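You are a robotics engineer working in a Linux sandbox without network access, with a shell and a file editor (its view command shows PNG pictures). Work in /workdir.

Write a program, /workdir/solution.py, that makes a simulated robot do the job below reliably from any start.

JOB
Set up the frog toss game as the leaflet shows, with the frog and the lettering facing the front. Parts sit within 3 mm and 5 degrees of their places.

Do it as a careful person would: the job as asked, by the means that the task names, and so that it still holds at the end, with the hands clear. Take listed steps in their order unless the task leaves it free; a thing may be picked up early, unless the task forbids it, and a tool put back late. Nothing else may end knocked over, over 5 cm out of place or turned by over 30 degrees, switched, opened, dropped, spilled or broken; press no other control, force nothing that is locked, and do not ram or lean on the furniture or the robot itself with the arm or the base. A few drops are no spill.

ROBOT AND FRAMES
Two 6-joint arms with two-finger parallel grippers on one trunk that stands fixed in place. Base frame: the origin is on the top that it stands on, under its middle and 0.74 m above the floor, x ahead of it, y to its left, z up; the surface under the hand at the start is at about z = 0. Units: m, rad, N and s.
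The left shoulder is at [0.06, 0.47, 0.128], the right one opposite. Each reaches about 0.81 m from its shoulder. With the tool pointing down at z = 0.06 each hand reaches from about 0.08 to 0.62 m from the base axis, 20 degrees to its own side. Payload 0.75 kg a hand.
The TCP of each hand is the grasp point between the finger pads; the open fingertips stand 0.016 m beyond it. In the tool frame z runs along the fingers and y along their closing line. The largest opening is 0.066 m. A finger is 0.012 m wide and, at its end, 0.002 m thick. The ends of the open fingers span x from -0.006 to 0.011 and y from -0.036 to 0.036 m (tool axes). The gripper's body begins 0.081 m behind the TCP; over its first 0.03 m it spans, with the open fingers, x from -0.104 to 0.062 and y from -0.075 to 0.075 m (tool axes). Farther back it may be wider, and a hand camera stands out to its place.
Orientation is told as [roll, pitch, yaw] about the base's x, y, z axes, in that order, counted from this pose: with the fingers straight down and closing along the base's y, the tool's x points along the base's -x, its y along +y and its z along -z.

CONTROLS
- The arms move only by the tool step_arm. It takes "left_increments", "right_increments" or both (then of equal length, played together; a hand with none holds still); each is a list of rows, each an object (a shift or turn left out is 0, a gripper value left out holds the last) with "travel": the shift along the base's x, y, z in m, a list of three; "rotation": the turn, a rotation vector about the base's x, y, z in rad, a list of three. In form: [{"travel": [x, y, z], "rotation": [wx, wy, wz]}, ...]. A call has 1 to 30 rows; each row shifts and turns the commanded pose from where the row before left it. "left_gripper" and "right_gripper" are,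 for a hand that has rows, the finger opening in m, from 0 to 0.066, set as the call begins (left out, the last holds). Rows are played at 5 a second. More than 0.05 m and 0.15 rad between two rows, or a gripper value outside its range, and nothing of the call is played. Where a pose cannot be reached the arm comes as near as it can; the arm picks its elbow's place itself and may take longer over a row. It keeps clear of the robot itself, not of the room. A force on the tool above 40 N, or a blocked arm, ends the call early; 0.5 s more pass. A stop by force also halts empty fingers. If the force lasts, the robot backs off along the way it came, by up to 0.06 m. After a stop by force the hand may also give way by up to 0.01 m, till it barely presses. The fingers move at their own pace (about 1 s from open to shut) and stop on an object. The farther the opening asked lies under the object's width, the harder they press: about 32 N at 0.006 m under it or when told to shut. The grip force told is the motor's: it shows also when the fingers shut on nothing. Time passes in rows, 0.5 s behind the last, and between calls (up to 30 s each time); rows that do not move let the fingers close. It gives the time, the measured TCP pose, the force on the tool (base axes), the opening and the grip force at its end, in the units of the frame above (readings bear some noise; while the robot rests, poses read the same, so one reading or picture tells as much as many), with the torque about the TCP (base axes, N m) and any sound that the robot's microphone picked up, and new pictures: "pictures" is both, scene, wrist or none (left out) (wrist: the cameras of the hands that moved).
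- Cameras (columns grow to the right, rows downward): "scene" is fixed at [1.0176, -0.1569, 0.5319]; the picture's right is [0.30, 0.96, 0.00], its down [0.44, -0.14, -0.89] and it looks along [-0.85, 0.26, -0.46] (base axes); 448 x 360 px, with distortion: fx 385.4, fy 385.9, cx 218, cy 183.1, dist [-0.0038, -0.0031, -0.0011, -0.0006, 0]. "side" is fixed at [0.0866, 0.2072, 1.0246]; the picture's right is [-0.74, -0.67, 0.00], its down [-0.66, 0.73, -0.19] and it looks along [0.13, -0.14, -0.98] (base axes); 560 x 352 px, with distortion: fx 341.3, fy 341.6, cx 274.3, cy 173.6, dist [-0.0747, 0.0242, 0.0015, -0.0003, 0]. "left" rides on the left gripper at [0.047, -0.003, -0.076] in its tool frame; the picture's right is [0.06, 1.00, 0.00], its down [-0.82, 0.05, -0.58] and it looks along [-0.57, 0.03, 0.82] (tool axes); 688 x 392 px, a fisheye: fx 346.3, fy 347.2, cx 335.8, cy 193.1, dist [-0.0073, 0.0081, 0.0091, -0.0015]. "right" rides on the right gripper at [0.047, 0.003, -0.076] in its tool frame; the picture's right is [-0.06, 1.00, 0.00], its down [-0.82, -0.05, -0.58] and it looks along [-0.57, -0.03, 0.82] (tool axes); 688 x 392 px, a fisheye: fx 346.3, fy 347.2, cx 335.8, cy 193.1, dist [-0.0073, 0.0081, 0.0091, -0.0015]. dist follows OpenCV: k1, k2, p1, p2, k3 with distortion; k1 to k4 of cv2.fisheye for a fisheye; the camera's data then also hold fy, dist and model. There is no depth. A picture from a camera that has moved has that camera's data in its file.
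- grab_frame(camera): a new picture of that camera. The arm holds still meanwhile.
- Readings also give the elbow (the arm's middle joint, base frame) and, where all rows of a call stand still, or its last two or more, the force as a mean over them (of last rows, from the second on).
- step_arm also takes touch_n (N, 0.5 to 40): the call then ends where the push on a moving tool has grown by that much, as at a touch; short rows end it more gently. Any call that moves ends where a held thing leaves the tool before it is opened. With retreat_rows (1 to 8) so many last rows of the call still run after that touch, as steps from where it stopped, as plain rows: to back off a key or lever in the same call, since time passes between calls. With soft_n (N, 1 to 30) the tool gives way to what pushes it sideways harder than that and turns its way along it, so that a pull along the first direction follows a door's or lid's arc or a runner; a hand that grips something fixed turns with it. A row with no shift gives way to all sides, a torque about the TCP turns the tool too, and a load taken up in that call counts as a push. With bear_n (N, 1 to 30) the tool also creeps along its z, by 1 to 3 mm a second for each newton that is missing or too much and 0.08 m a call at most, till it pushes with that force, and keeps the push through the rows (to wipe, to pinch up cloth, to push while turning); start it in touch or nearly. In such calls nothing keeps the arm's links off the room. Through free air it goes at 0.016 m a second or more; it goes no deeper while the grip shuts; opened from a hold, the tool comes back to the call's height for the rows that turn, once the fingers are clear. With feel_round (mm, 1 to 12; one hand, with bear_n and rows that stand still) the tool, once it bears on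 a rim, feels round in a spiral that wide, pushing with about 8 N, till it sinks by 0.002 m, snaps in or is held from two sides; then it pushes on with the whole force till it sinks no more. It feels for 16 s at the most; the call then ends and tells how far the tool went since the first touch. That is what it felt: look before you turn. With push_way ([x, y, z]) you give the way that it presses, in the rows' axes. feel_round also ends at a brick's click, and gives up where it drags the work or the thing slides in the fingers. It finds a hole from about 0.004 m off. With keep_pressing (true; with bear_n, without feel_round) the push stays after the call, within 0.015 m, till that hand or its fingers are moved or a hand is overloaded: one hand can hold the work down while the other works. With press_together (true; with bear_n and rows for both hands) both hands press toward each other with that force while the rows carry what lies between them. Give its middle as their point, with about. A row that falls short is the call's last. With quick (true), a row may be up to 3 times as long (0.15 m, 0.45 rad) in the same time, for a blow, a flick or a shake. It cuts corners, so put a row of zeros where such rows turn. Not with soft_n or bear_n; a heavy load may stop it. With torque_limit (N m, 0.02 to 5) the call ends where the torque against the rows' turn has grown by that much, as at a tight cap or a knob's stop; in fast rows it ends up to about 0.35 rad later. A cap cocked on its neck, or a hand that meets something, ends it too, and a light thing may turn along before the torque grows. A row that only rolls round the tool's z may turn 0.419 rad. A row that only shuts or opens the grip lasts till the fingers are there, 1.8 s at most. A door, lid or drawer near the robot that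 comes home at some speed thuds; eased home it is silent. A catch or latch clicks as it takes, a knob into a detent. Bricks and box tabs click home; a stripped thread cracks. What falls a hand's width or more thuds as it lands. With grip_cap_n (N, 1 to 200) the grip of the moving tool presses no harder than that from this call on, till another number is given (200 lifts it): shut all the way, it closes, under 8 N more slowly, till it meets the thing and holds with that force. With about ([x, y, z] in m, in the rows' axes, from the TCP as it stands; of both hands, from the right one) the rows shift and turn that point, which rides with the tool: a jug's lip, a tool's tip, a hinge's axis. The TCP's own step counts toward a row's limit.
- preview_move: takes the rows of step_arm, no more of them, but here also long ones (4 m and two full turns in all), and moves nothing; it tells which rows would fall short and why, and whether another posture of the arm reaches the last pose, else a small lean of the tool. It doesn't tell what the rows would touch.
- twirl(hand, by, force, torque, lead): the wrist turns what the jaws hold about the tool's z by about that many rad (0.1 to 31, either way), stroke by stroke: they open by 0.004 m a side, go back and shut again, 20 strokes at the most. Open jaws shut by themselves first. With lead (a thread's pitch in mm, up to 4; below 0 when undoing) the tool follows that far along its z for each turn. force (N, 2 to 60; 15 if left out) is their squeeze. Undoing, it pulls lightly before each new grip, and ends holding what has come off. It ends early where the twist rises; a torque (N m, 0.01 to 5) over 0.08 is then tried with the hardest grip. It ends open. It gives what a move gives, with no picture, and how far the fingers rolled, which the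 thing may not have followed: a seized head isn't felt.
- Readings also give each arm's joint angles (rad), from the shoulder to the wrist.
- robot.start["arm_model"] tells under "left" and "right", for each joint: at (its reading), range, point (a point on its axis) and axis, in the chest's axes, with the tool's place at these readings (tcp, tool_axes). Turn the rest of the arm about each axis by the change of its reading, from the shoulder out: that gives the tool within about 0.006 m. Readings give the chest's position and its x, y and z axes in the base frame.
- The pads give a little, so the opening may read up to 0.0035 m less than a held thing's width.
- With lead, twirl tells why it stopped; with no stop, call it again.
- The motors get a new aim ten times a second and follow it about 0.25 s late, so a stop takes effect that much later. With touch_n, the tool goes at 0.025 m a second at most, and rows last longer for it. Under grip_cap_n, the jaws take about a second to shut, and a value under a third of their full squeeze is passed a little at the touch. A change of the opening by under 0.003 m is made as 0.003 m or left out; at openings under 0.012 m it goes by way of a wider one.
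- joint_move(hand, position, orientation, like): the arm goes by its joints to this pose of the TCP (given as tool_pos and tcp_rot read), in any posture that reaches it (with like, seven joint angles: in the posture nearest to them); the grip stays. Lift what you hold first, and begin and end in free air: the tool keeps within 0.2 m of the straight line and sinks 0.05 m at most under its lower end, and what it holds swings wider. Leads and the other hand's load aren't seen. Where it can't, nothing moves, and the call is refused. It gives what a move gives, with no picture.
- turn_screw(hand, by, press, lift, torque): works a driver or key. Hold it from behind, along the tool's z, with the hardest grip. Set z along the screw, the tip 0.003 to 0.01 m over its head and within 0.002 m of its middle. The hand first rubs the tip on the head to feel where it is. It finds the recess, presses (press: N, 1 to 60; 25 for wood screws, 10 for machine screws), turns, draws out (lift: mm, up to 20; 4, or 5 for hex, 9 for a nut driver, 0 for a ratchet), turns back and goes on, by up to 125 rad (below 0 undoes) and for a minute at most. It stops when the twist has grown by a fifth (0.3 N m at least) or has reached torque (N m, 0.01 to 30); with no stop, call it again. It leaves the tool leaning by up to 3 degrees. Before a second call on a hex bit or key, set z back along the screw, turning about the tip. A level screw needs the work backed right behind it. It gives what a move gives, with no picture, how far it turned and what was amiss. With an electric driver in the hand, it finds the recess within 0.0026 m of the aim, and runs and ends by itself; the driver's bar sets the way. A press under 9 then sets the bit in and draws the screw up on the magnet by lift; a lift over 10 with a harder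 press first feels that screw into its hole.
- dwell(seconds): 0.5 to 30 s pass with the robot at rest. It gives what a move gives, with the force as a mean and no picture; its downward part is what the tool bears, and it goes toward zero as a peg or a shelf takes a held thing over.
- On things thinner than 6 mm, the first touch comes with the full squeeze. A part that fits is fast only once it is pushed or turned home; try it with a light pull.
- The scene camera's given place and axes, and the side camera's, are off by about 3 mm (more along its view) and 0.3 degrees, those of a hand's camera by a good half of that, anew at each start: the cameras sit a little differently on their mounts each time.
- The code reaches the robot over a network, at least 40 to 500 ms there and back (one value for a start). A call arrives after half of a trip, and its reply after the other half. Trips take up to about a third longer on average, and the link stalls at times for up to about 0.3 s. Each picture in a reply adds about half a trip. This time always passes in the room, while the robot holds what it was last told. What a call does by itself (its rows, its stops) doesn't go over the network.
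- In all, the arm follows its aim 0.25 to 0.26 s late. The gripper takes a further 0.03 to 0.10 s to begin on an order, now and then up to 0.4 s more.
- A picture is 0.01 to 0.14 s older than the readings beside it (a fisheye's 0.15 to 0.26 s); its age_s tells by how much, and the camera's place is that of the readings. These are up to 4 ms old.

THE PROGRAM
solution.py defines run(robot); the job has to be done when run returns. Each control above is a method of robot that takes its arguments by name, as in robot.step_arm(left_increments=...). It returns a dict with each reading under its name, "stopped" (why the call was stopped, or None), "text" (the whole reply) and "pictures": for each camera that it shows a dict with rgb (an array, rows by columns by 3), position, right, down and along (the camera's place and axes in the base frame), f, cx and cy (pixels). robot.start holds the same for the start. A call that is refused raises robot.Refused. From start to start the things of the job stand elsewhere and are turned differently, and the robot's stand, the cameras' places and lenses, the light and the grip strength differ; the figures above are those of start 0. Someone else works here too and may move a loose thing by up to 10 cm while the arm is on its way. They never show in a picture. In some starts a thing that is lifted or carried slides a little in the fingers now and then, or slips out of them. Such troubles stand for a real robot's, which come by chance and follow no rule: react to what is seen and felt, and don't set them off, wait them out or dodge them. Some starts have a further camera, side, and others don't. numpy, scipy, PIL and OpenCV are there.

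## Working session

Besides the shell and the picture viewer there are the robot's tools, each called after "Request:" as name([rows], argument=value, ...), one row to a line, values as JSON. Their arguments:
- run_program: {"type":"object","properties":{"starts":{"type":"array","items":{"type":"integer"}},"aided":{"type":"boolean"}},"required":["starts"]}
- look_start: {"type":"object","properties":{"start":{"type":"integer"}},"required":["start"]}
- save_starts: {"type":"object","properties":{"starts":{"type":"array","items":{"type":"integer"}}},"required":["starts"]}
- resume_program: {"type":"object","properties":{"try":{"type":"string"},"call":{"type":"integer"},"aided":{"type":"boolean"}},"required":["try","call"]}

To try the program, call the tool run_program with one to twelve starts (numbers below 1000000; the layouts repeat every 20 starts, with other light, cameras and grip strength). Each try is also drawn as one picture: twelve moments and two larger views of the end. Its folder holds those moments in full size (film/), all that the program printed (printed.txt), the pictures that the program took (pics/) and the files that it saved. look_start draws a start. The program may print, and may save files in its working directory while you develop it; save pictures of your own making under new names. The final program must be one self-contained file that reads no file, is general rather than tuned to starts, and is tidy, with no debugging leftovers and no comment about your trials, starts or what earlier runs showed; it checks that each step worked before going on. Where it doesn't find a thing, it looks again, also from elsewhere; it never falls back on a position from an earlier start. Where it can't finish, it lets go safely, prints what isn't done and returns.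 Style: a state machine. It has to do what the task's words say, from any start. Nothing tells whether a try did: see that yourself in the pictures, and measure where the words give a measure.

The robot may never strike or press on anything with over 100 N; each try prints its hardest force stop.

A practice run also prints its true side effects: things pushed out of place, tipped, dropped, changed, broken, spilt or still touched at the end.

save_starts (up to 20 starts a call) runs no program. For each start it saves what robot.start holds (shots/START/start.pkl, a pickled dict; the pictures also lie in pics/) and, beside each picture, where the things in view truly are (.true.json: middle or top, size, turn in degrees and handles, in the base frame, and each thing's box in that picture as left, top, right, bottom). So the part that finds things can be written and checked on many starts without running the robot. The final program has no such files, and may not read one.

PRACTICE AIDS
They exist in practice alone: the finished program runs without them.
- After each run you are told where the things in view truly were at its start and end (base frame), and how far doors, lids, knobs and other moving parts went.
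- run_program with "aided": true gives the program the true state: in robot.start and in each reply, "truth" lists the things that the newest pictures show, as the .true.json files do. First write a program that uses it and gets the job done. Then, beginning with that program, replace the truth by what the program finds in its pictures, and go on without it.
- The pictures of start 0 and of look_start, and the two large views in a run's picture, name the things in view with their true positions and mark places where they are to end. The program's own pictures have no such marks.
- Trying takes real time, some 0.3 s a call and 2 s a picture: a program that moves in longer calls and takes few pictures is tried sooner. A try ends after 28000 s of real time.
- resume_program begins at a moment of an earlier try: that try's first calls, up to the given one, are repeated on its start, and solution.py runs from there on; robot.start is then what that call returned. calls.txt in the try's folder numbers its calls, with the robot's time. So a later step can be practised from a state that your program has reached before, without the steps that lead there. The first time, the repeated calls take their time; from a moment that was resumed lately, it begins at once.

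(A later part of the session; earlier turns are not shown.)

```bash
cd /workdir && cat src/job.py src/rig.py src/x_dev.py src/x_drop.py
```

```text
# ---------------------------------------------------------------- the job, as a state machine

class Job:
    """Each state is a method that returns the next one; any trouble leads to recover."""

    PATIENCE = 12
    AWKWARD = 6

    def __init__(self, robot):
        self.parts = parts_in_order()
        self.table, holders = Thing("game table", TABLE), holders_of(self.parts)
        self.rig = Rig(robot, [self.table, Thing("leaflet", LEAFLET), *holders, *self.parts])
        self.scout = Scout(self.rig, self.parts, holders)
        self.planner = Planner(self.rig.room)
        self.hands = Hands(self.rig, self.scout)
        self.part, self.views, self.twin, self.opening = None, [], None, None
        self.stage, self.trouble, self.inspected = self.calibrate, None, False
        self.troubles = self.picks = self.misses = self.inspections = 0

    def run(self):
        state = self.calibrate
        while state:
            self.rig.note("STATE", state.__name__, self.part and self.part.name)
            try:
                state = state()
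            except (Trouble, self.rig.robot.Refused, np.linalg.LinAlgError) as trouble:
                print("Trouble:", trouble)
                self.rig.note("TROUBLE", trouble)
                self.trouble, state = trouble, self.recover

    @property
    def arm(self):
        """The arm that holds the part in work, if any does."""
        return self.rig.holder(self.part)

    def in_place(self, part):
        """Whether a part sits in one of the places that are free for it, which it then keeps."""
        for place in self.free_places(part):
            if part.sits_in(self.table.T @ place):
                part.place, part.seated = place, True
        return part.seated

    def free_places(self, part):
        return [place for place in part.places if not any(other.seated and other.place is place for other in self.parts)]

    def can_place(self):
        """Whether the hand that holds the part should put it in; notes which way round, and how wide to open."""
        arm = self.arm
        cost, twin, self.opening = (a[0] for a in self.planner.placing(arm, self.part, arm.grasp[None], np.array([arm.width])))
        self.twin = self.part.twins[twin]
        self.rig.note("placing", cost)
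        return cost < self.AWKWARD + self.picks and self.misses < 2

    def calibrate(self):
        self.views = Calibration(self.rig).run()
        return self.survey

    def survey(self):
        self.stage = self.survey
        self.scout.survey(self.views)
        return self.choose

    def choose(self):
        """Turn to the first step that isn't done; of two like parts the first goes to the farther place."""
        self.part = part = next((part for part in self.parts if not part.seated), None)
        self.stage, self.troubles, self.picks = self.find, 0, 0
        if part is None:
            return self.finish if self.inspected else self.inspect
        if self.inspections > 3:
            return self.give_up
        start = part.last_seen if part.T is None else part.centre
        part.place = max(self.free_places(part), key=lambda place: norm(apply(self.table.T, place[:3, 3]) - start))
        return self.find

    def find(self):
        self.views = self.scout.find(self.part)
        if self.arm:
            return self.carry if self.can_place() else self.pick
        return self.choose if self.in_place(self.part) else self.pick

    def pick(self):
        """Take the part from where it lies, or from the hand that offers it."""
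        part = self.part
        self.picks, self.inspected = self.picks + 1, False
        if self.picks > self.PATIENCE:
            return self.give_up
        for choice in self.planner.picks(part, self.scout.free_arms(part.centre)):
            self.rig.note("choice", choice.arm.side, choice.width, choice.opening, choice.cost, 1000 * apply(choice.grasp, BITE), choice.grasp[:3, 2])
            try:
                view = self.hands.reach_for(part, choice)
                break
            except NoWay:
                continue
        else:
            raise Trouble(f"there is no way to take the {part.name}")
        # Should this grasp fail, others are tried before it is again.
        part.costs[norm(apply(part.grasps, BITE) - apply(choice.grasp, BITE)) < 0.001] += 0.2
        part.costs[np.abs(part.grasps - choice.grasp).max((1, 2)) < 1e-6] += 0.5
        if not self.scout.refit(part, [view] + self.views, spread(0.004, 0.1), 0.62 - 0.01 * self.troubles):
            raise Trouble(f"the {part.name} is no longer where it was")
        self.hands.take(part, choice)
        self.misses = 0
        if not self.scout.refit(part, [self.rig.look(self.arm)], share=0.55):
            self.hands.clear(self.arm, part.body.radius)
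            return self.offer
        return self.carry

    def carry(self):
        if not self.can_place():
            return self.offer
        arm, part = self.arm, self.part
        above = moved(self.table.T @ pose(part.lead_in) @ part.place @ self.twin, (part.depth + 0.02) * UP)
        self.misses += 1
        self.rig.go(arm, arm.solve(above @ arm.grasp))
        return self.insert

    def offer(self):
        """Hold the part out for the other hand to look at, and to take if need be."""
        arm, part, planner = self.arm, self.part, self.planner
        giver, other = Choice(arm, arm.grasp, arm.width, arm.width), self.rig.room.other(arm)
        meeting = planner.meeting(part, giver, planner.takers(other, part)) or planner.meeting(part, giver, planner.takers(other, part, False))
        posture = meeting[0] if meeting else planner.showing(part, giver)
        if posture is None:
            raise Trouble(f"there is no room to hold out the {part.name}")
        self.rig.go(arm, posture)
        return self.find

    def insert(self):
        self.hands.watch(self.arm, self.table.T @ self.part.place @ self.twin, 0.4 * (self.troubles > 0))
        self.hands.insert(self.arm, self.twin)
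        return self.release

    def release(self):
        """Let go and check the step; in doubt, look at the part more closely."""
        arm, part = self.arm, self.part
        self.hands.release(arm, self.opening)
        seen = self.scout.refit(part, self.hands.both_views(arm), spread(0.002, 0.03))
        self.rig.note("placed", part.name, 1000 * twist(part.T, self.table.T @ part.place @ self.twin))
        return self.choose if seen and self.in_place(part) else self.find

    def set_down(self):
        tool = self.planner.resting_place(self.arm)
        if tool is None:
            raise Trouble(f"there is no room to set down the {self.part.name}")
        self.hands.set_down(self.arm, tool)
        return self.find

    def inspect(self):
        """Look over the finished game; a part that isn't seen in its place is taken up again."""
        self.stage = self.inspect
        points = np.vstack([apply(part.T, part.points[::8]) for part in self.parts])
        front = -self.table.T[:3, 1]
        views = self.scout.anchor(self.scout.look_round(points, 0.25, 3, lambda toward: 2 * np.minimum(toward[:, 2], 0.75) + 0.5 * toward @ front, self.parts))
        for part in self.parts:
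            part.seated = False
            if self.scout.refit(part, best_views(views, apply(part.T, part.points), 3, [part.name]) or views, spread(0.002, 0.03)):
                self.in_place(part)
        self.inspected, self.inspections = True, self.inspections + 1
        return self.choose

    def find_table(self):
        self.scout.find_table()
        return self.carry if self.arm else self.stage

    def recover(self):
        """Draw the hands clear, then look again at what the trouble concerned."""
        self.troubles += 1
        if self.troubles > self.PATIENCE:
            return self.give_up
        lost = self.part is not None and self.part.T is None
        for arm in sorted(self.rig.arms, key=lambda arm: arm.load is not None):
            if self.rig.room.gap(arm, arm.goal)[0] < 0.02 or lost and not arm.aim_known:
                self.hands.clear(arm, 0.07 if lost else 0.04)
        if isinstance(self.trouble, TableMoved):
            return self.find_table
        if self.arm:
            return self.set_down if self.troubles % 5 == 0 else self.offer
        return self.stage

    def give_up(self):
        """Lay down what is held, and say what is left to do."""
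        for step in (self.set_down, lambda: self.hands.release(self.arm, WIDE)):
            try:
                if self.arm:
                    step()
            except (Trouble, self.rig.robot.Refused) as trouble:
                print("Trouble:", trouble)
        print("Not done:", ", ".join(part.name for part in self.parts if not part.seated) or "the last look over the game")
        return self.withdraw

    def finish(self):
        print("The frog toss game is set up.")
        return self.withdraw

    def withdraw(self):
        for arm in self.rig.arms:
            try:
                self.rig.park(arm)
            except (Trouble, self.rig.robot.Refused) as trouble:
                print("Trouble:", trouble)


def run(robot):
    Job(robot).run()


# ---------------------------------------------------------------- moving and looking

class Rig:
    """Drives the arms and takes pictures, and keeps the room up to date."""

    def __init__(self, robot, things):
        self.robot = robot
        self.arms = [Arm(side, robot.start) for side in ("left", "right")]
        self.room = Room(self.arms, things)

    def read(self, reply):
        for arm in self.arms:
            arm.read(reply)
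            if arm.load:
                arm.load.T = arm.tool @ inv(arm.grasp)

    def view(self, arm, rgb):
        """A picture of a hand's camera, taken as the arms now stand."""
        view = View(rgb, arm.lens, arm.tool @ arm.mount, arm.blind())
        view.arm, view.reading = arm, arm.reading
        view.robot = self.room.other(arm).solids()
        return self.furnish([view])[0]

    def furnish(self, views):
        """Tell views where things are now known to stand."""
        for view in views:
            view.room = {**self.room.solids(), **view.robot}
            view.room.pop("unseen", None)
        return views

    def holder(self, thing):
        """The arm that holds a thing, or None."""
        return next((arm for arm in self.arms if arm.load and arm.load is thing), None)

    def put(self, thing, T):
        """Take note of a thing's pose, also in the hand that holds it."""
        thing.T, arm = T, self.holder(thing)
        if arm:
            arm.grasp = inv(T) @ arm.tool

    def take_aim(self, arm):
        """Make the controller's aim known again; the hand has to be in free air."""
        aim = arm.aim_for(arm.q, 0)
        T = arm.as_drawn(aim)
        try:
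            self.read(self.robot.joint_move(
                hand=arm.side, position=T[:3, 3].tolist(), like=np.insert(aim * arm.signs, 2, 0).tolist(),
                orientation=Rotation.from_matrix(T[:3, :3] @ TOOL_DOWN).as_euler("xyz").tolist()))
            arm.aim = aim
        except self.robot.Refused:
            pass
        arm.aim_known = True

    def drive(self, paths, grips=None, look=False):
        """Play joint paths {arm: postures}, set openings {arm: m}; with look, return each moved hand's view."""
        rows = {arm: arm.rows(path) for arm, path in paths.items()}
        n = max(1, max(map(len, rows.values())) + 2 * look)
        rows = {arm: r + [{}] * (n - len(r)) for arm, r in rows.items()}
        calls = np.array_split(np.arange(n), (n + 29) // 30)
        for call in calls:
            order = {arm.side + "_increments": [r[k] for k in call] for arm, r in rows.items()}
            order.update({arm.side + "_gripper": float(opening) for arm, opening in (grips or {}).items()})
            if look and call is calls[-1]:
                order["pictures"] = "wrist"
            reply = self.robot.step_arm(**order)
            self.read(reply)
            self.check(reply, paths)
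        return [self.view(arm, reply["pictures"][arm.side]["rgb"]) for arm in paths] if look else None

    def check(self, reply, moving):
        """Raise Trouble if a move was cut short or a hand has lost its part."""
        trouble = reply["stopped"] or next((line for line in reply["text"].splitlines() if "out of reach" in line), "")
        if trouble:
            for arm in moving:
                arm.lose_aim()
        for arm in self.arms:
            if arm.load and (f"{arm.side} hand): the held thing left" in trouble or arm.opening < min(0.001, arm.width - 0.004)):
                part, arm.load, arm.aim_known = arm.load, None, False
                part.lose()
                raise Trouble(f"the {part.name} slipped out of the {arm.side} hand")
        if trouble:
            raise Trouble(trouble)

    def grip(self, arm, opening):
        if abs(opening - arm.opening) > 0.001:
            self.drive({arm: []}, {arm: opening})

    def look(self, arm):
        return self.view(arm, self.robot.grab_frame(camera=arm.side)["pictures"][arm.side]["rgb"])

    def rest_posture(self, arm):
        side = np.sign(arm.shoulder[1])
        return arm.solve(pose((0.25, 0.4 * side, 0.3), Rz(-0.3 * side) @ TOOL_DOWN))

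    def path(self, arm, goal):
        """Rows' postures of a free way to a goal; an empty other hand makes way if it has to."""
        corners = self.room.route(arm, goal)
        other = self.room.other(arm)
        if corners is None and not other.load and norm(other.goal - self.rest_posture(other)) > 0.01:
            way_out = self.room.route(other, self.rest_posture(other))
            if way_out is not None:
                self.drive({other: timed(other, way_out, 0.04)})
                corners = self.room.route(arm, goal)
        if corners is None:
            corners = self.room.route(arm, goal, margin=0.012)
        if corners is None:
            raise NoWay(f"no free way for the {arm.side} hand")
        return timed(arm, corners, 0.03 if arm.load else 0.04)

    def go(self, arm, goal, opening=None, look=False):
        """Travel through free air; the fingers go to an opening on the way."""
        if not arm.aim_known and self.room.gap(arm, arm.q)[0] > 0.02:
            self.take_aim(arm)
        was = arm.opening
        arm.opening = max(was, opening or 0)
        try:
            path = self.path(arm, goal)
        finally:
            arm.opening = was
        arm.trim *= 0.5
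        views = self.drive({arm: path}, None if opening is None else {arm: opening}, look=look)
        return views[0] if look else None

    def observe(self, arm, points, distances, liking, skip=(), dip=0.35):
        """Go where the open hand's camera sees some points well; its view, or None if it can't get there."""
        for q in self.room.viewpoints(arm, points, distances, liking, skip, not self.room.other(arm).load, dip=dip):
            try:
                return self.go(arm, q, WIDE, look=True)
            except NoWay:
                continue
        return None

    def park(self, arm):
        if norm(arm.goal - self.rest_posture(arm)) > 0.01:
            self.go(arm, self.rest_posture(arm))

    def line(self, arm, T, pace=0.008):
        """Move the tool straight to a pose."""
        start = arm.at(arm.goal)
        change = twist(T, start)
        n = int(max(norm(change[:3]), 0.2 * norm(change[3:])) / pace) + 1
        path = arm.solve(between(start, T, np.arange(1, n + 1) / n))
        if arm.slack(path).min() < -0.09 or np.abs(np.diff([arm.goal, *path], axis=0)).max() > 0.4:
            raise NoWay(f"the {arm.side} hand can't move straight there")
        self.drive({arm: path})

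    def settle(self, arm, T, tolerance, point=(0, 0, 0), tries=6):
        """Nudge the joints until a point of the tool is within a tolerance of where pose T puts it."""
        q = arm.solve(T)
        for attempt in range(tries + 1):
            miss = max(norm(apply(T, point) - apply(arm.tool, point)), 0.08 * angle(T, arm.tool))
            if miss < tolerance or attempt == tries:
                return miss
            arm.trim += 0.6 * np.clip(arm.goal - arm.q, -0.02, 0.02) * np.abs(arm.way)
            self.drive({arm: [q]})


import pickle, time, traceback, copy
np.set_printoptions(precision=1, suppress=True, linewidth=220, floatmode="fixed")
LOG, TEXT = [], []


class Spy:
    def __init__(self, robot):
        self.robot, self.start, self.Refused = robot, robot.start, robot.Refused
        self.truth, self.calls, self.time = {}, 0, 0
        self.note(robot.start)

    def note(self, r):
        for n in {t["name"] for t in r.get("truth") or []}:
            self.truth[n] = [t for t in r["truth"] if t["name"] == n]
        self.time = r.get("time") or self.time
        if r.get("stopped") or "sound" in r.get("text", "").lower() and self.calls:
            note(None, "REPLY", r.get("stopped"), [l for l in r["text"].split("\n") if "sound" in l.lower()])

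    def __getattr__(self, name):
        def call(**k):
            self.calls += 1
            r = getattr(self.robot, name)(**k)
            self.note(r)
            return r
        return call


def note(self, *a):
    def f(x):
        if isinstance(x, (float, np.floating)):
            return "%.3g" % x
        if isinstance(x, list):
            return " ".join(map(f, x))
        if isinstance(x, np.ndarray) and x.dtype.kind == "f":
            return "[" + " ".join("%.1f" % v for v in x.ravel()) + "]"
        return str(x)
    TEXT.append("%4.0f c%d p%d " % (SPY.time, SPY.calls, len(LOG)) + " ".join(map(f, a)))


Rig.note = note
_view = Rig.view


def view(self, arm, rgb):
    v = _view(self, arm, rgb)
    v.index = len(LOG)
    LOG.append(dict(jpg=cv2.imencode(".png", rgb)[1], side=arm.side, camera=v.camera, reading=arm.reading, q=[a.q for a in self.arms], openings=[a.opening for a in self.arms],
                    things={n: t.T for n, t in self.room.things.items()}, load=[a.load and a.load.name for a in self.arms], truth=copy.deepcopy(SPY.truth), time=SPY.time,
                    tag=([l for l in TEXT if "STATE" in l] or [""])[-1].split("STATE")[-1]))
    return v


Rig.view = view


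def run(robot):
    global SPY
    LOG.clear(); TEXT.clear()
    SPY = Spy.__new__(Spy); SPY.__init__(robot)
    job = Job(SPY)
    try:
        job.run()
    except Exception:
        print(traceback.format_exc()[-700:])
        TEXT.append(traceback.format_exc())
    print("time %.0f cpu %.0f calls %d pictures %d" % (SPY.time, time.process_time(), SPY.calls, len(LOG)))
    rig = job.rig
    open("notes.txt", "w").write("\n".join(TEXT) + "\n")
    pickle.dump(dict(log=LOG, start=dict(robot.start), base=[a.base for a in rig.arms], offset=[a.offset for a in rig.arms], mount=[a.mount for a in rig.arms]), open("log.pkl", "wb"))


# practice only: let go of parts on the way, to exercise the recovery
_drive, _choose = Rig.drive, Job.choose
DROP = dict(random=None, armed=None, done=set(), job=None)
CHANCE = 0.45


def choose(self):
    state = _choose(self)
    if DROP["job"] is not self:
        DROP.update(job=self, done=set(), random=np.random.default_rng(int(abs(self.rig.robot.start["left_tool_pos"][0] * 1e4 + self.rig.robot.start["pictures"]["left"]["rgb"].sum()))))
    DROP["armed"] = None
    if self.part and self.part.name not in DROP["done"]:
        DROP["done"].add(self.part.name)
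        if DROP["random"].random() < CHANCE:
            DROP["armed"] = int(DROP["random"].integers(6, 32))
    return state


def drive(self, paths, grips=None, look=False):
    (arm, path), = paths.items()
    if DROP["armed"] is not None and arm.load and len(path):
        if len(path) <= DROP["armed"]:
            DROP["armed"] -= len(path)
        else:
            k, DROP["armed"] = DROP["armed"], None
            _drive(self, {arm: list(path[:k])})
            self.note("DROP", arm.load.name, 1000 * arm.load.centre)
            for opening in (min(WIDE, arm.width + 0.012), 0):
                reply = self.robot.step_arm(**{arm.side + "_increments": [{}], arm.side + "_gripper": opening})
            self.read(reply)
            self.check({"stopped": f"stopped in row 1 ({arm.side} hand): the held thing left the tool", "text": ""}, [])
    return _drive(self, paths, grips, look)


Job.choose, Rig.drive = choose, drive
```

```bash
cd /workdir && cat src/shapes.py src/parts.py src/plan.py
```

```text
# ---------------------------------------------------------------- the things of the job

DESK = np.array([(0.02, -0.52), (0.68, 0.56)])
TOP = 0.062


def table_body():
    """The game table, with its origin in the middle of its top and its front toward -y."""
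    slots = [(0, 45, 14.2, 14.2)]
    rings = [(0, -48)]
    for s in (-1, 1):
        slots += [(28 * s, -48, 6.2, 12.2), (53.75 * s, -48, 5.8, 12.2), (102.25 * s, -48, 5.8, 12.2),
                  (70 * s, 104, 30.2, 9.2), (126 * s, 60, 9.2, 25.2), (126 * s, -60, 9.2, 25.2)]
        rings += [(74 * s, 45), (78 * s, -48)]
    marks = [(x + 18.8 * np.cos(a), y + 18.8 * np.sin(a), -np.cos(a), -np.sin(a))
             for x, y in rings for a in np.arange(28) * np.pi / 14]
    for x, y, w, l in slots:
        for s in (-1, 1):
            marks += [(x + s * w / 2, y + t * l, -s, 0) for t in np.linspace(-0.3, 0.3, 2 + int(l / 6))]
            marks += [(x + t * w, y + s * l / 2, 0, -s) for t in np.linspace(-0.3, 0.3, 2 + int(w / 6))]
    marks = np.array(marks)
    hulls = [(GREEN, box((-140, 140), (-120, 120), (-16, 0))), (PLAIN, box((-140, 140), (-120, 120), (-62, -16)))]
    table = Body(hulls, marks=(np.c_[marks[:, :2] / 1000, np.zeros(len(marks))], np.c_[marks[:, 2:], np.zeros(len(marks))]), step=0.008)
    x, y = grid(np.arange(-138, 140, 4), np.arange(-118, 120, 4))
    top = np.stack([x, y, 0 * x], 1)
    table.cloth = top[norm(top[:, None, :2] - rings).min(1) > 20] / 1000
    return table


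def finger_hulls(opening):
    hulls = []
    for s in (-1, 1):
        blade = np.array([(9.83, 0, 16), (9.83, 1.22, 16), (0.09, -0.3, 16), (0.09, 1.22, 16), (21.28, 5.5, -39), (21.28, 23, -39),
                          (-26.1, 6.9, -56), (-26.1, 25, -56)]) / 1000
        root = plate([(21.28, -40.1), (27.94, -46), (28.2, -51), (25.43, -56), (19, -59), (0, -59), (0, -45)], (7.2, 25.15))
        slide = box((-26, 19), (8.2, 27.2), (-81, -55))
        hulls += [(DARK, (c + [0, opening / 2, 0]) * [1, s, 1]) for c in (blade, root, slide)]
    return hulls


TABLE = table_body()


def frog_body():
    """Origin where its peg meets its plate; it faces -y."""
    hulls = [(YELLOW, box((-22.2, 22.2), (-21.4, 25.2), (0, 7.2))), (YELLOW, peg(0, 0, 14, 14, 18.2, 1.1, 3.5)),
             (PLAIN, rod((0, -13.5, 33), (0, -13.5, 45), 11.2, 10))]
    blobs = [egg(YELLOW, (0, 3.9, 24.3), (16.7, 24.5, 16.6), -0.755), egg(YELLOW, (0, -14.2, 33), (16, 16, 5.1), 0.06),
             egg(YELLOW, (0, -11, 44), (16.1, 16.2, 5.2), -0.447)]
    for s in (-1, 1):
        hulls.append((YELLOW, rod((15.7 * s, -9.1, 23.8), (16.3 * s, -16.1, 7.2), 3.5, 6)))
        blobs += [egg(YELLOW, (9 * s, -8.1, 49.5), (4.4, 4.4, 4.4)), egg(YELLOW, (14.4 * s, 10.8, 15.5), (8.3, 14.4, 8.2), -0.35)]
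    return Body(hulls, blobs)


def stand_body():
    """Origin under the middle of its frame; the posts stand along x."""
    hulls = []
    for s in (-1, 1):
        hulls += [(BLUE, box((21 * s, 30.9 * s), (-25.9, 25.9), (0, 3.8))), (BLUE, box((-21, 21), (19.7 * s, 25.9 * s), (0, 3.8))),
                  (BLUE, box((25.1 * s, 30.9 * s), (-9, 9), (3.8, 33.4))), (PLAIN, peg(28 * s, 0, 6, 12, 14.2, 1, 3))]
        for t in (-1, 1):
            tine = [(3, 33.4), (3, 41.8), (4.9, 45.7), (9, 45.7), (9, 33.4)]
            hulls.append((BLUE, np.array([(s * x, t * y, z) for x in (25.1, 30.9) for y, z in tine]) / 1000))
    return Body(hulls)


def wheel_body():
    """Origin in its middle; the axle lies along x."""
    paddles = [(WHITE, box((-20, 20), (-19.1, 19.1), (-0.9, 0.9)) @ Rx(a)) for a in (np.pi / 4, -np.pi / 4)]
    return Body(paddles + [(STEEL, rod((-23.5, 0, 0), (23.5, 0, 0), 5, 12)), (STEEL, rod((-36, 0, 0), (36, 0, 0), 2.3, 12))])


def hoop_body():
    """Origin midway between its feet, which stand along x."""
    hulls = [(YELLOW, plate([(r * np.cos(a), 15.9 + r * np.sin(a)) for r in (20.1, 28) for a in np.radians([k, k + 30])], (-7, 7)))
             for k in range(0, 180, 30)]
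    for s in (-1, 1):
        hulls += [(YELLOW, box((20.1 * s, 28 * s), (-7, 7), (0, 15.9))), (PLAIN, peg(24.25 * s, 0, 5.5, 12, 14, 1, 3))]
    return Body(hulls)


def wall_body(top, tab, length):
    """Origin on the lower edge midway between the tabs; the lettering faces -y, a side wall's tall end +x."""
    outline = [(top[0][0], 0), (top[-1][0], 0)] + top
    return Body([(RED, plate(outline, (-4.5, 4.5)))] + [(YELLOW, peg(s * tab, 0, length, 9, 17.8, 1, 3.5)) for s in (-1, 1)], step=0.003)


FROG, STAND, WHEEL, HOOP = frog_body(), stand_body(), wheel_body(), hoop_body()
SIDE = wall_body([(-104.8, 28.3), (-85, 38.4), (70, 84), (98.8, 87.6)], 60, 25)
BACK = wall_body([(32.75 * k, (129, 126.6, 119.6, 107.4, 90)[abs(k)]) for k in range(-4, 5)], 70, 30)
LETTERING = np.stack(grid(np.arange(-60, 61, 3), [0], np.arange(40, 110, 3)), 1) / 1000


def board_body():
    hulls = [box((-85, 85), (-135, 135), (0, 9)), box((-62.5, -22.5), (70, 110), (9, 29))]
    for s in (-1, 1):
        hulls.append(box((-76, -9), (17.3 * s, 25.7 * s), (9, 25)))
        hulls += [box((13, 72), (y + 6.7 * s, y + 12.4 * s), (9, 21)) for y in (5, 90)]
    return Body([(MINT, h) for h in hulls], step=0.005)


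def rack_body():
    hulls = [box((-75, 75), (-145, 145), (0, 9))]
    hulls += [box((x + 5.5 * s, x + 11.5 * s), (-90, 90), (9, 41)) for x in (-50, 0, 50) for s in (-1, 1)]
    return Body([(MINT, h) for h in hulls], step=0.006)


BOARD, RACK = board_body(), rack_body()
LEAFLET = Body([(PRINT, np.array([(x, y, z) for x in (-210, 210) for y, z in ((-96.5, 0), (96.5, 0), (57, 265))]) / 1000)], step=0.01)


def leaflet_pictures():
    """The green and the red of the leaflet's pictures, as points on its face."""
    u, w = grid(np.arange(-200, 200, 5), np.arange(0, 260, 5))
    P = (np.outer(u, (1, 0, 0)) + np.outer(w, (0, 0.5, 0.866)) + (-5, -100, 0)) / 1000

    def ovals(*rows):
        return np.any([np.hypot((u - a) / c, (w - b) / d) < 1 for a, b, c, d in rows], axis=0)

    return [(GREEN, P[ovals((-147, 202, 38, 22), (52, 67, 30, 16), (156, 67, 44, 38))]),
            (RED, P[ovals((-135, 93, 30, 12), (60, 99, 30, 14))])]


UNSEEN = Body([(PLAIN, box((130, 600), (-600, 600), (0, 180))), (PLAIN, box((-100, 130), (-330, 330), (0, 180))),
               (PLAIN, plate([(430, 0), (570, 290), (800, 290), (800, 0)], (-260, 440)))])
PALM = [(DARK, h) for h in (
    box((-22, 22), (-76, 76), (-100, -76)), box((-38, 40), (-40, 40), (-102, -94)), box((-30, 30), (-30, 30), (-215, -96)),
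    box((42, 62), (-9, 9), (-94, -75)), box((22, 50), (-6, 6), (-98, -88)),
    plate([(-68, -138), (-108, -118), (-99, -95), (-58, -116)], (-22, 22)), plate([(-30, -116), (-30, -136), (-68, -138), (-60, -116)], (-14, 14)))]
UPPER_ARM = Body([(DARK, rod((0, 0, 0), (0, 0, 306), 50))])
FORE_ARM = Body([(DARK, rod((0, 0, -20), (0, 0, 335), 58, 12))])
ARM_BASE = Body([(DARK, rod((0, 0, -128), (0, 0, 20), 70)), (DARK, rod((0, 0, -128), (0, 0, -110), 110))])
POLE = Body([(PLAIN, np.vstack([rod((0, 0, 0), (0, 0, 60), 50), rod((-60, 0, 700), (-60, 0, 701), 60)]))])


@lru_cache(None)
def hand_body(millimetres):
    """Fingers and palm at an opening."""
    return Body(finger_hulls(millimetres / 1000) + PALM)


@lru_cache(None)
def finger_points():
    """Points that cover the shut finger on the +y side, closer together toward its tip."""
    finger = Body(finger_hulls(0)[3:])
    fine, coarse = finger.skin(0.004), finger.skin(0.01)
    return np.vstack([fine[fine[:, 2] > -0.015], coarse[coarse[:, 2] <= -0.015]])


@lru_cache(None)
def palm_points():
    return Body(PALM).skin(0.02)


def hand_points(opening):
    finger = finger_points() + [0, opening / 2, 0]
    return np.vstack([finger, finger * [1, -1, 1], palm_points()])


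# ---------------------------------------------------------------- the parts, their places, and where to pinch them

BITE = np.array([0.005, 0, 0.014])


def pinch(centre, axis, width, cost=0.0, toward=None, within=90):
    """Grasps (tool pose, width, cost) that bite at a point and close along an axis, from all sides or from near one."""
    y = unit(axis)
    first = unit(toward) if toward is not None else np.eye(3)[np.argmin(np.abs(y) + [0.2, 0.1, 0])]
    grasps = []
    for turn in np.radians(np.arange(-180, 180, 15) if toward is None else np.arange(-within, within + 1, 15)):
        z = rot(y * turn) @ first
        for closing in (y, -y):
            R = np.stack([np.cross(closing, z), closing, z], 1)
            grasps.append((pose(np.array(centre) / 1000 - R @ BITE, R), width / 1000, cost))
    return grasps


X, Y, Z = np.eye(3)


def frog_grasps():
    grasps = [g for y in (-10, 2, 14) for g in pinch((0, y, 3.6), X, 44.4, abs(y) / 40)]
    grasps += [g for x in (-14, 0, 14) for g in pinch((x, 1.9, 3.6), Y, 46.6, 0.2 + abs(x) / 40)]
    return grasps + pinch((0, 0, -9), X, 14, 0.3) + pinch((0, 0, -9), Y, 14, 0.3)


def stand_grasps():
    grasps = []
    for s in (-1, 1):
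        for z in (16, 27):
            grasps += pinch((28 * s, 0, z), Y, 18) + pinch((28 * s, 0, z), X, 5.8, 0.3)
        grasps += pinch((28 * s, 0, -6), Y, 12, 0.6) + pinch((0, 22 * s, 1.9), Z, 3.8, 1, -s * Y, 60)
    return grasps + pinch((0, 0, 1.9), Y, 51.8, 1.5)


def wheel_grasps():
    grasps = []
    for quarter in np.arange(4) * np.pi / 2:
        R, blade = Rx(quarter), Rx(quarter + np.pi / 4)
        grasps += pinch(R @ (0, 0, 7), R @ Y, 27.5, 0, -R @ Z, 60) + pinch(blade @ (0, 0, 12), blade @ Y, 1.8, 0.8, -blade @ Z, 45)
        grasps += [g for s in (-1, 1) for g in pinch((29 * s, 0, 0), R @ Y, 4.6, 1.5, -s * X, 90) if quarter < 3]
    return grasps


def hoop_grasps():
    grasps = [g for a in np.radians([30, 60, 90, 120, 150])
              for g in pinch((22.5 * np.cos(a), 0, 15.9 + 22.5 * np.sin(a)), Y, 14, 0.5 * abs(np.cos(a)))]
    for s in (-1, 1):
        grasps += pinch((24 * s, 0, 9), X, 8, 1) + pinch((24 * s, 0, 8), Y, 14, 0.8) + pinch((16.4 * s, 0, 32.3), (s, 0, 1), 7.6, 1.2)
    return grasps + pinch((0, 0, 9), X, 56, 0.8)


def wall_grasps(height, middle, tab, length):
    """height gives the top edge along x; middle is where the weight hangs."""
    grasps = [g for x in middle + np.array([-50, -25, 0, 25, 50]) for g in pinch((x, 0, height(x) - 24), Y, 9, 0, -Z, 60)]
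    grasps += pinch((middle, 0, 22), Y, 9, 0.5, Z, 45)
    # A wall that lies flat can only be taken by a tab, or across its edges where it is low enough.
    for s in (-1, 1):
        grasps += pinch((s * tab, 0, -8), X, length, 2, Z, 90)
        if height(-28) < 58:
            grasps += pinch((-28, 0, height(-28) / 2), (-0.145, 0, 1), height(-28) + 0.8, 1, s * Y, 30)
    return grasps


class Part(Thing):
    """A piece of the game: the places on the table (in its frame) where it may go, and how it gets there.

    depth is how far it is lowered once it has met its slots; lead_in is how far it is held aside on the way down.
    """

    def __init__(self, name, body, grasps, places, stance, depth, twins=(), lead_in=(0, 0, 0)):
        super().__init__(name, body, twins)
        self.places, self.depth, self.lead_in = places, depth, np.array(lead_in)
        self.feet = np.array([(x, 0, -depth * (body is not WHEEL)) for x in (-stance, stance)])
        self.place, self.seated, self.untouched = None, False, True
        self.weight_at = body.skin(0.004).mean(0)
        G, widths, costs = (np.array(column) for column in zip(*grasps))
        clear = [gaps(apply(g, hand_points(w + 0.002))[None], [(body, np.eye(4))], desk=False)[0] > 0 for g, w in zip(G, widths)]
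        self.grasps, self.widths, self.costs = G[clear], widths[clear], costs[clear]

    def sits_in(self, place):
        """Whether the part is in a place, well within what the job allows. The wheel may have spun."""
        twin = min(self.twins, key=lambda twin: angle(self.T, place @ twin))
        miss = apply(self.T, self.feet) - apply(place @ twin, self.feet)
        miss[:, 2] = np.maximum(miss[:, 2], 0)
        return norm(miss).max() < 0.0024 and (self.body is WHEEL or angle(self.T, place @ twin) < 0.06)


def parts_in_order():
    """The leaflet's steps."""
    half = [Rz(np.pi)]
    spins = [Rz(b) @ Rx(a * np.pi / 2) for a in range(4) for b in (0, np.pi)][1:]
    hoop_places = [flat(x, -0.048, 0) for x in (-0.078, 0.078)]
    side_places = [flat(x, 0, np.pi / 2) for x in (-0.126, 0.126)]
    side_grasps = wall_grasps(lambda x: 63.3 + 0.295 * x, 12, 60, 25)
    return [Part("frog", FROG, frog_grasps(), [flat(0, 0.045, 0)], 0.007, 0.0182),
            Part("mill stand", STAND, stand_grasps(), [flat(0, -0.048, 0)], 0.028, 0.0142, half),
            Part("mill wheel", WHEEL, wheel_grasps(), [flat(0, -0.048, 0, 0.0357)], 0.028, 0.015, spins),
            *[Part(f"{nth} hoop", HOOP, hoop_grasps(), hoop_places, 0.024, 0.014, half) for nth in ("first", "second")],
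            Part("back wall", BACK, wall_grasps(lambda x: 129 - x * x / 460, 0, 70, 30), [flat(0, 0.104, 0)], 0.07, 0.0178),
            *[Part(f"{nth} side wall", SIDE, side_grasps, side_places, 0.06, 0.0178, lead_in=(0, -0.012, 0)) for nth in ("first", "second")]]


# ---------------------------------------------------------------- choosing grasps

BACK_OFF = 0.035
LIFT = 0.045


class Choice:
    """A way to take a part: with which arm and grasp, how wide to open, and what it costs."""

    def __init__(self, arm, grasp, width, opening, cost=0.0):
        self.arm, self.grasp, self.width, self.opening, self.cost = arm, grasp, width, opening, cost


class Planner:
    """Chooses how to take a part so that it can be put in its place, if need be by way of the other hand."""

    def __init__(self, room):
        self.room, self.table = room, room.things["game table"]
        spots_in_air = np.stack(grid((0.24, 0.33), (-0.1, 0, 0.1), (0.17, 0.23, 0.3)), 1)
        turns = np.vstack([Rz(np.arange(24) * np.pi / 12), Rotation.random(400, random_state=0).as_matrix()])
        self.meetings = pose(spots_in_air[:, None], turns[None]).reshape(-1, 4, 4)

    @staticmethod
    def strain(part, T, G):
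        """A cost for the part's weight twisting it round the line between the fingertips."""
        lever = np.cross(part.weight_at - apply(G, BITE), G[..., :3, 1])
        return 20 * np.abs(np.sum(T[..., 2, :3] * lever, -1))

    def access(self, arm, part, T, G, widths, lift, alone=True):
        """For grasps of a part at a pose: the cost of getting in and out (inf if there is no way), and the best openings."""
        tools = T @ G
        stops = np.stack([tools @ pose(-back * UP) for back in (0, 0.007, 0.018, BACK_OFF)] + [moved(tools, lift)])
        Q = arm.solve(stops)
        slack = arm.slack(Q).min(0)
        able = np.flatnonzero((slack > 0.03) & (np.abs(Q - Q[0]).max((0, 2)) < 0.7))
        obstacles = self.room.obstacles(arm, [part], alone)
        able = able[self.room.link_gap(arm, Q[0, able], obstacles) > 0.02] if len(able) else able
        gap, openings = np.zeros(len(G)), widths.copy()
        for width in np.unique(widths[able]):
            some = able[widths[able] == width]
            some = some[gaps(apply(tools[some], hand_points(width)), obstacles, reach=0.01) > 0.0005]
            some = some[gaps(apply(tools[some], palm_points()), obstacles, reach=0.01) > 0.006] if len(some) else some
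            for opening in np.minimum(width + np.array([0.008, 0.013, 0.02]), WIDE) if len(some) else ():
                points = hand_points(opening)
                round_it = gaps(apply(stops[:4, some].reshape(-1, 4, 4), points), obstacles, reach=0.012).reshape(4, -1).min(0)
                itself = gaps(apply(stops[:4, some].reshape(-1, 4, 4), points), [(part.body, T)], False, 0.012).reshape(4, -1).min(0)
                here = 1 / (1 / np.maximum(round_it, 1e-6) + 0.7 / np.maximum(itself, 1e-6))
                openings[some] = np.where(here > gap[some], opening, openings[some])
                gap[some] = np.maximum(here, gap[some])
        cost = 0.003 / np.maximum(gap, 1e-6) + 4 * np.maximum(0.25 - slack, 0) + self.strain(part, T, G)
        return np.where(gap > 0.0006, cost, np.inf), openings

    def placing(self, arm, part, G, widths):
        """For each grasp: the cost of putting the part in its place, the twin of the place to use, and the opening."""
        lift = (part.depth + 0.02) * UP + self.table.T[:3, :3] @ part.lead_in
        options = []
        for twin in part.twins:
            T = moved(self.table.T @ part.place @ twin, 0.002 * UP)
            cost, openings = self.access(arm, part, T, G, widths, lift)
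            off_centre = norm((apply(T @ G, BITE) - T[:3, 3])[:, :2])
            options.append((cost + 1.5 * (1 + (T @ G)[:, 2, 2]) + 10 * off_centre, openings))
        costs, openings = (np.array(column) for column in zip(*options))
        best, each = costs.argmin(0), np.arange(len(G))
        return costs[best, each], best, openings[best, each]

    def choices(self, arm, part, costs, openings, count):
        order = np.argsort(costs)[:count]
        return [Choice(arm, part.grasps[k], part.widths[k], openings[k], costs[k]) for k in order if np.isfinite(costs[k])]

    def takers(self, arm, part, for_place=True):
        """Grasps with which an arm might receive a part, the best first."""
        costs = part.costs + (self.placing(arm, part, part.grasps, part.widths)[0] if for_place else 0)
        return self.choices(arm, part, costs, np.minimum(part.widths + 0.016, WIDE), 60 if for_place else 400)

    def picks(self, part, arms):
        """Ways to take a part from where it is, the best first."""
        held = any(arm.load is part for arm in self.room.arms)
        direct, first_steps = [], []
        for arm in arms:
            costs, openings = self.access(arm, part, part.T, part.grasps, part.widths, (not held) * LIFT * UP, not held)
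            costs += part.costs
            first_steps += self.choices(arm, part, costs, openings, 30)
            able = np.isfinite(costs)
            if able.any():
                costs[able] += self.placing(arm, part, part.grasps[able], part.widths[able])[0]
                direct += self.choices(arm, part, costs, openings, 6)
        first_steps.sort(key=lambda choice: choice.cost)
        by_two, takers = [], {}
        for choice in first_steps if not (held and direct) else ():
            if len(by_two) == 3 or any(other.cost < choice.cost + 4.5 for other in direct):
                break
            other = self.room.other(choice.arm)
            takers.setdefault(other, None)
            takers[other] = takers[other] or self.takers(other, part)
            meeting = self.meeting(part, choice, takers[other])
            if meeting:
                by_two.append(Choice(choice.arm, choice.grasp, choice.width, choice.opening, choice.cost + meeting[1] + 2))
        return sorted(direct + by_two, key=lambda choice: choice.cost) or first_steps[:6]

    def comfort(self, part, choice):
        """The cost of holding a part so at each of the meeting poses, and the postures."""
        tools = self.meetings @ pose(-part.weight_at) @ choice.grasp
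        Q, Q_back = choice.arm.solve(tools), choice.arm.solve(tools @ pose(-BACK_OFF * UP))
        slack = np.minimum(choice.arm.slack(Q), choice.arm.slack(Q_back))
        cost = 3 * np.maximum(0.4 - slack, 0) + self.strain(part, self.meetings, choice.grasp) + 2 * tools[:, 2, 3] - 0.4
        return np.where((slack > 0.08) & (np.abs(Q - Q_back).max(1) < 0.7), cost, np.inf), Q

    def meeting(self, part, giver, takers):
        """The giver's best posture for a hand-over to one of the takers, and the cost from there on; or None."""
        room, found = self.room, []
        given, Q = self.comfort(part, giver)
        holding = [(hand_body(round(1000 * opening)), giver.grasp @ pose(-back * UP))
                   for opening, back in ((giver.width, 0), (giver.width + 0.012, 0), (giver.width + 0.012, 0.02))]
        for taker in takers:
            if len(found) == 3:
                break
            stops = taker.grasp @ pose(-np.outer((0, 0.015, BACK_OFF), UP))
            apart = gaps(apply(stops, hand_points(taker.opening)), holding, False, 0.015).min()
            if apart < 0.004:
                continue
            taken, P = self.comfort(part, taker)
            best = np.argsort(given + taken)[:40]
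            best = best[np.isfinite((given + taken)[best])]
            if len(best):
                for choice, postures in ((giver, Q), (taker, P)):
                    best = best[room.gap(choice.arm, postures[best], WIDE, [part], alone=True, loaded=False) > 0.03] if len(best) else best
            for k in best:
                T = self.meetings[k] @ pose(-part.weight_at)
                ends = (giver.arm, Q[k]), (taker.arm, P[k])
                if (gaps(apply(T, part.points)[None], room.solids([part]).values())[0] > 0.03
                        and all(room.link_gap(a, q[None], [(part.body, T), *b.solids(p, WIDE).values()])[0] > 0.03 for (a, q), (b, p) in (ends, ends[::-1]))):
                    found.append((Q[k], taker.cost + given[k] + taken[k] + 0.008 / apart))
                    break
        return min(found, key=lambda option: option[1], default=None)

    def showing(self, part, choice):
        """A posture that holds a part out in free air, where the other hand can look at it; or None."""
        costs, Q = self.comfort(part, choice)
        order = np.argsort(costs + 0.5 * norm((Q - choice.arm.goal) * choice.arm.LEVER))[:100]
        free = np.isfinite(costs[order]) & (self.room.gap(choice.arm, Q[order], alone=True) > 0.04)
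        return Q[order[free][0]] if free.any() else None

    def resting_place(self, arm):
        """A tool pose that sets the held part on a free stretch of the desk, as flat as can be; or None."""
        part = arm.load
        turns = np.vstack([Rz(np.arange(12) * np.pi / 6) @ part.T[:3, :3], self.meetings[:424, :3, :3]])
        x, y = grid(np.arange(0.12, 0.61, 0.06), np.arange(-0.42, 0.5, 0.06))
        T = pose(np.stack([x, y, 0 * x], 1)[:, None], turns[None]) @ pose(-part.weight_at)
        T[..., 2, 3] = 0.001 - (turns @ part.body.corners.T)[:, 2].min(1)
        T = T.reshape(-1, 4, 4)
        tools = T @ arm.grasp
        Q = arm.solve(np.stack([tools, tools @ pose(-BACK_OFF * UP), moved(tools, LIFT * UP)]))
        able = np.flatnonzero((arm.slack(Q).min(0) > 0.1) & (np.abs(Q - Q[0]).max((0, 2)) < 0.7) & (tools[:, 2, 2] < -0.5))
        if len(able) == 0:
            return None
        # A place is the better the lower the part lies, the more room it has, and the better both arms reach it.
        middles = apply(T[able], part.weight_at)
        gap = gaps(apply(T[able], part.points[::4]), self.room.obstacles(arm, alone=True), desk=False)
        order = np.argsort(middles[:, 2] - gap + 0.1 * np.abs(middles[:, 1]))
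        for k in able[order[gap[order] > 0.015][:300]]:
            if self.room.gap(arm, Q[0, k], min(arm.width + 0.012, WIDE), alone=True, loaded=False)[0] > 0.004:
                return tools[k]
        return None
```

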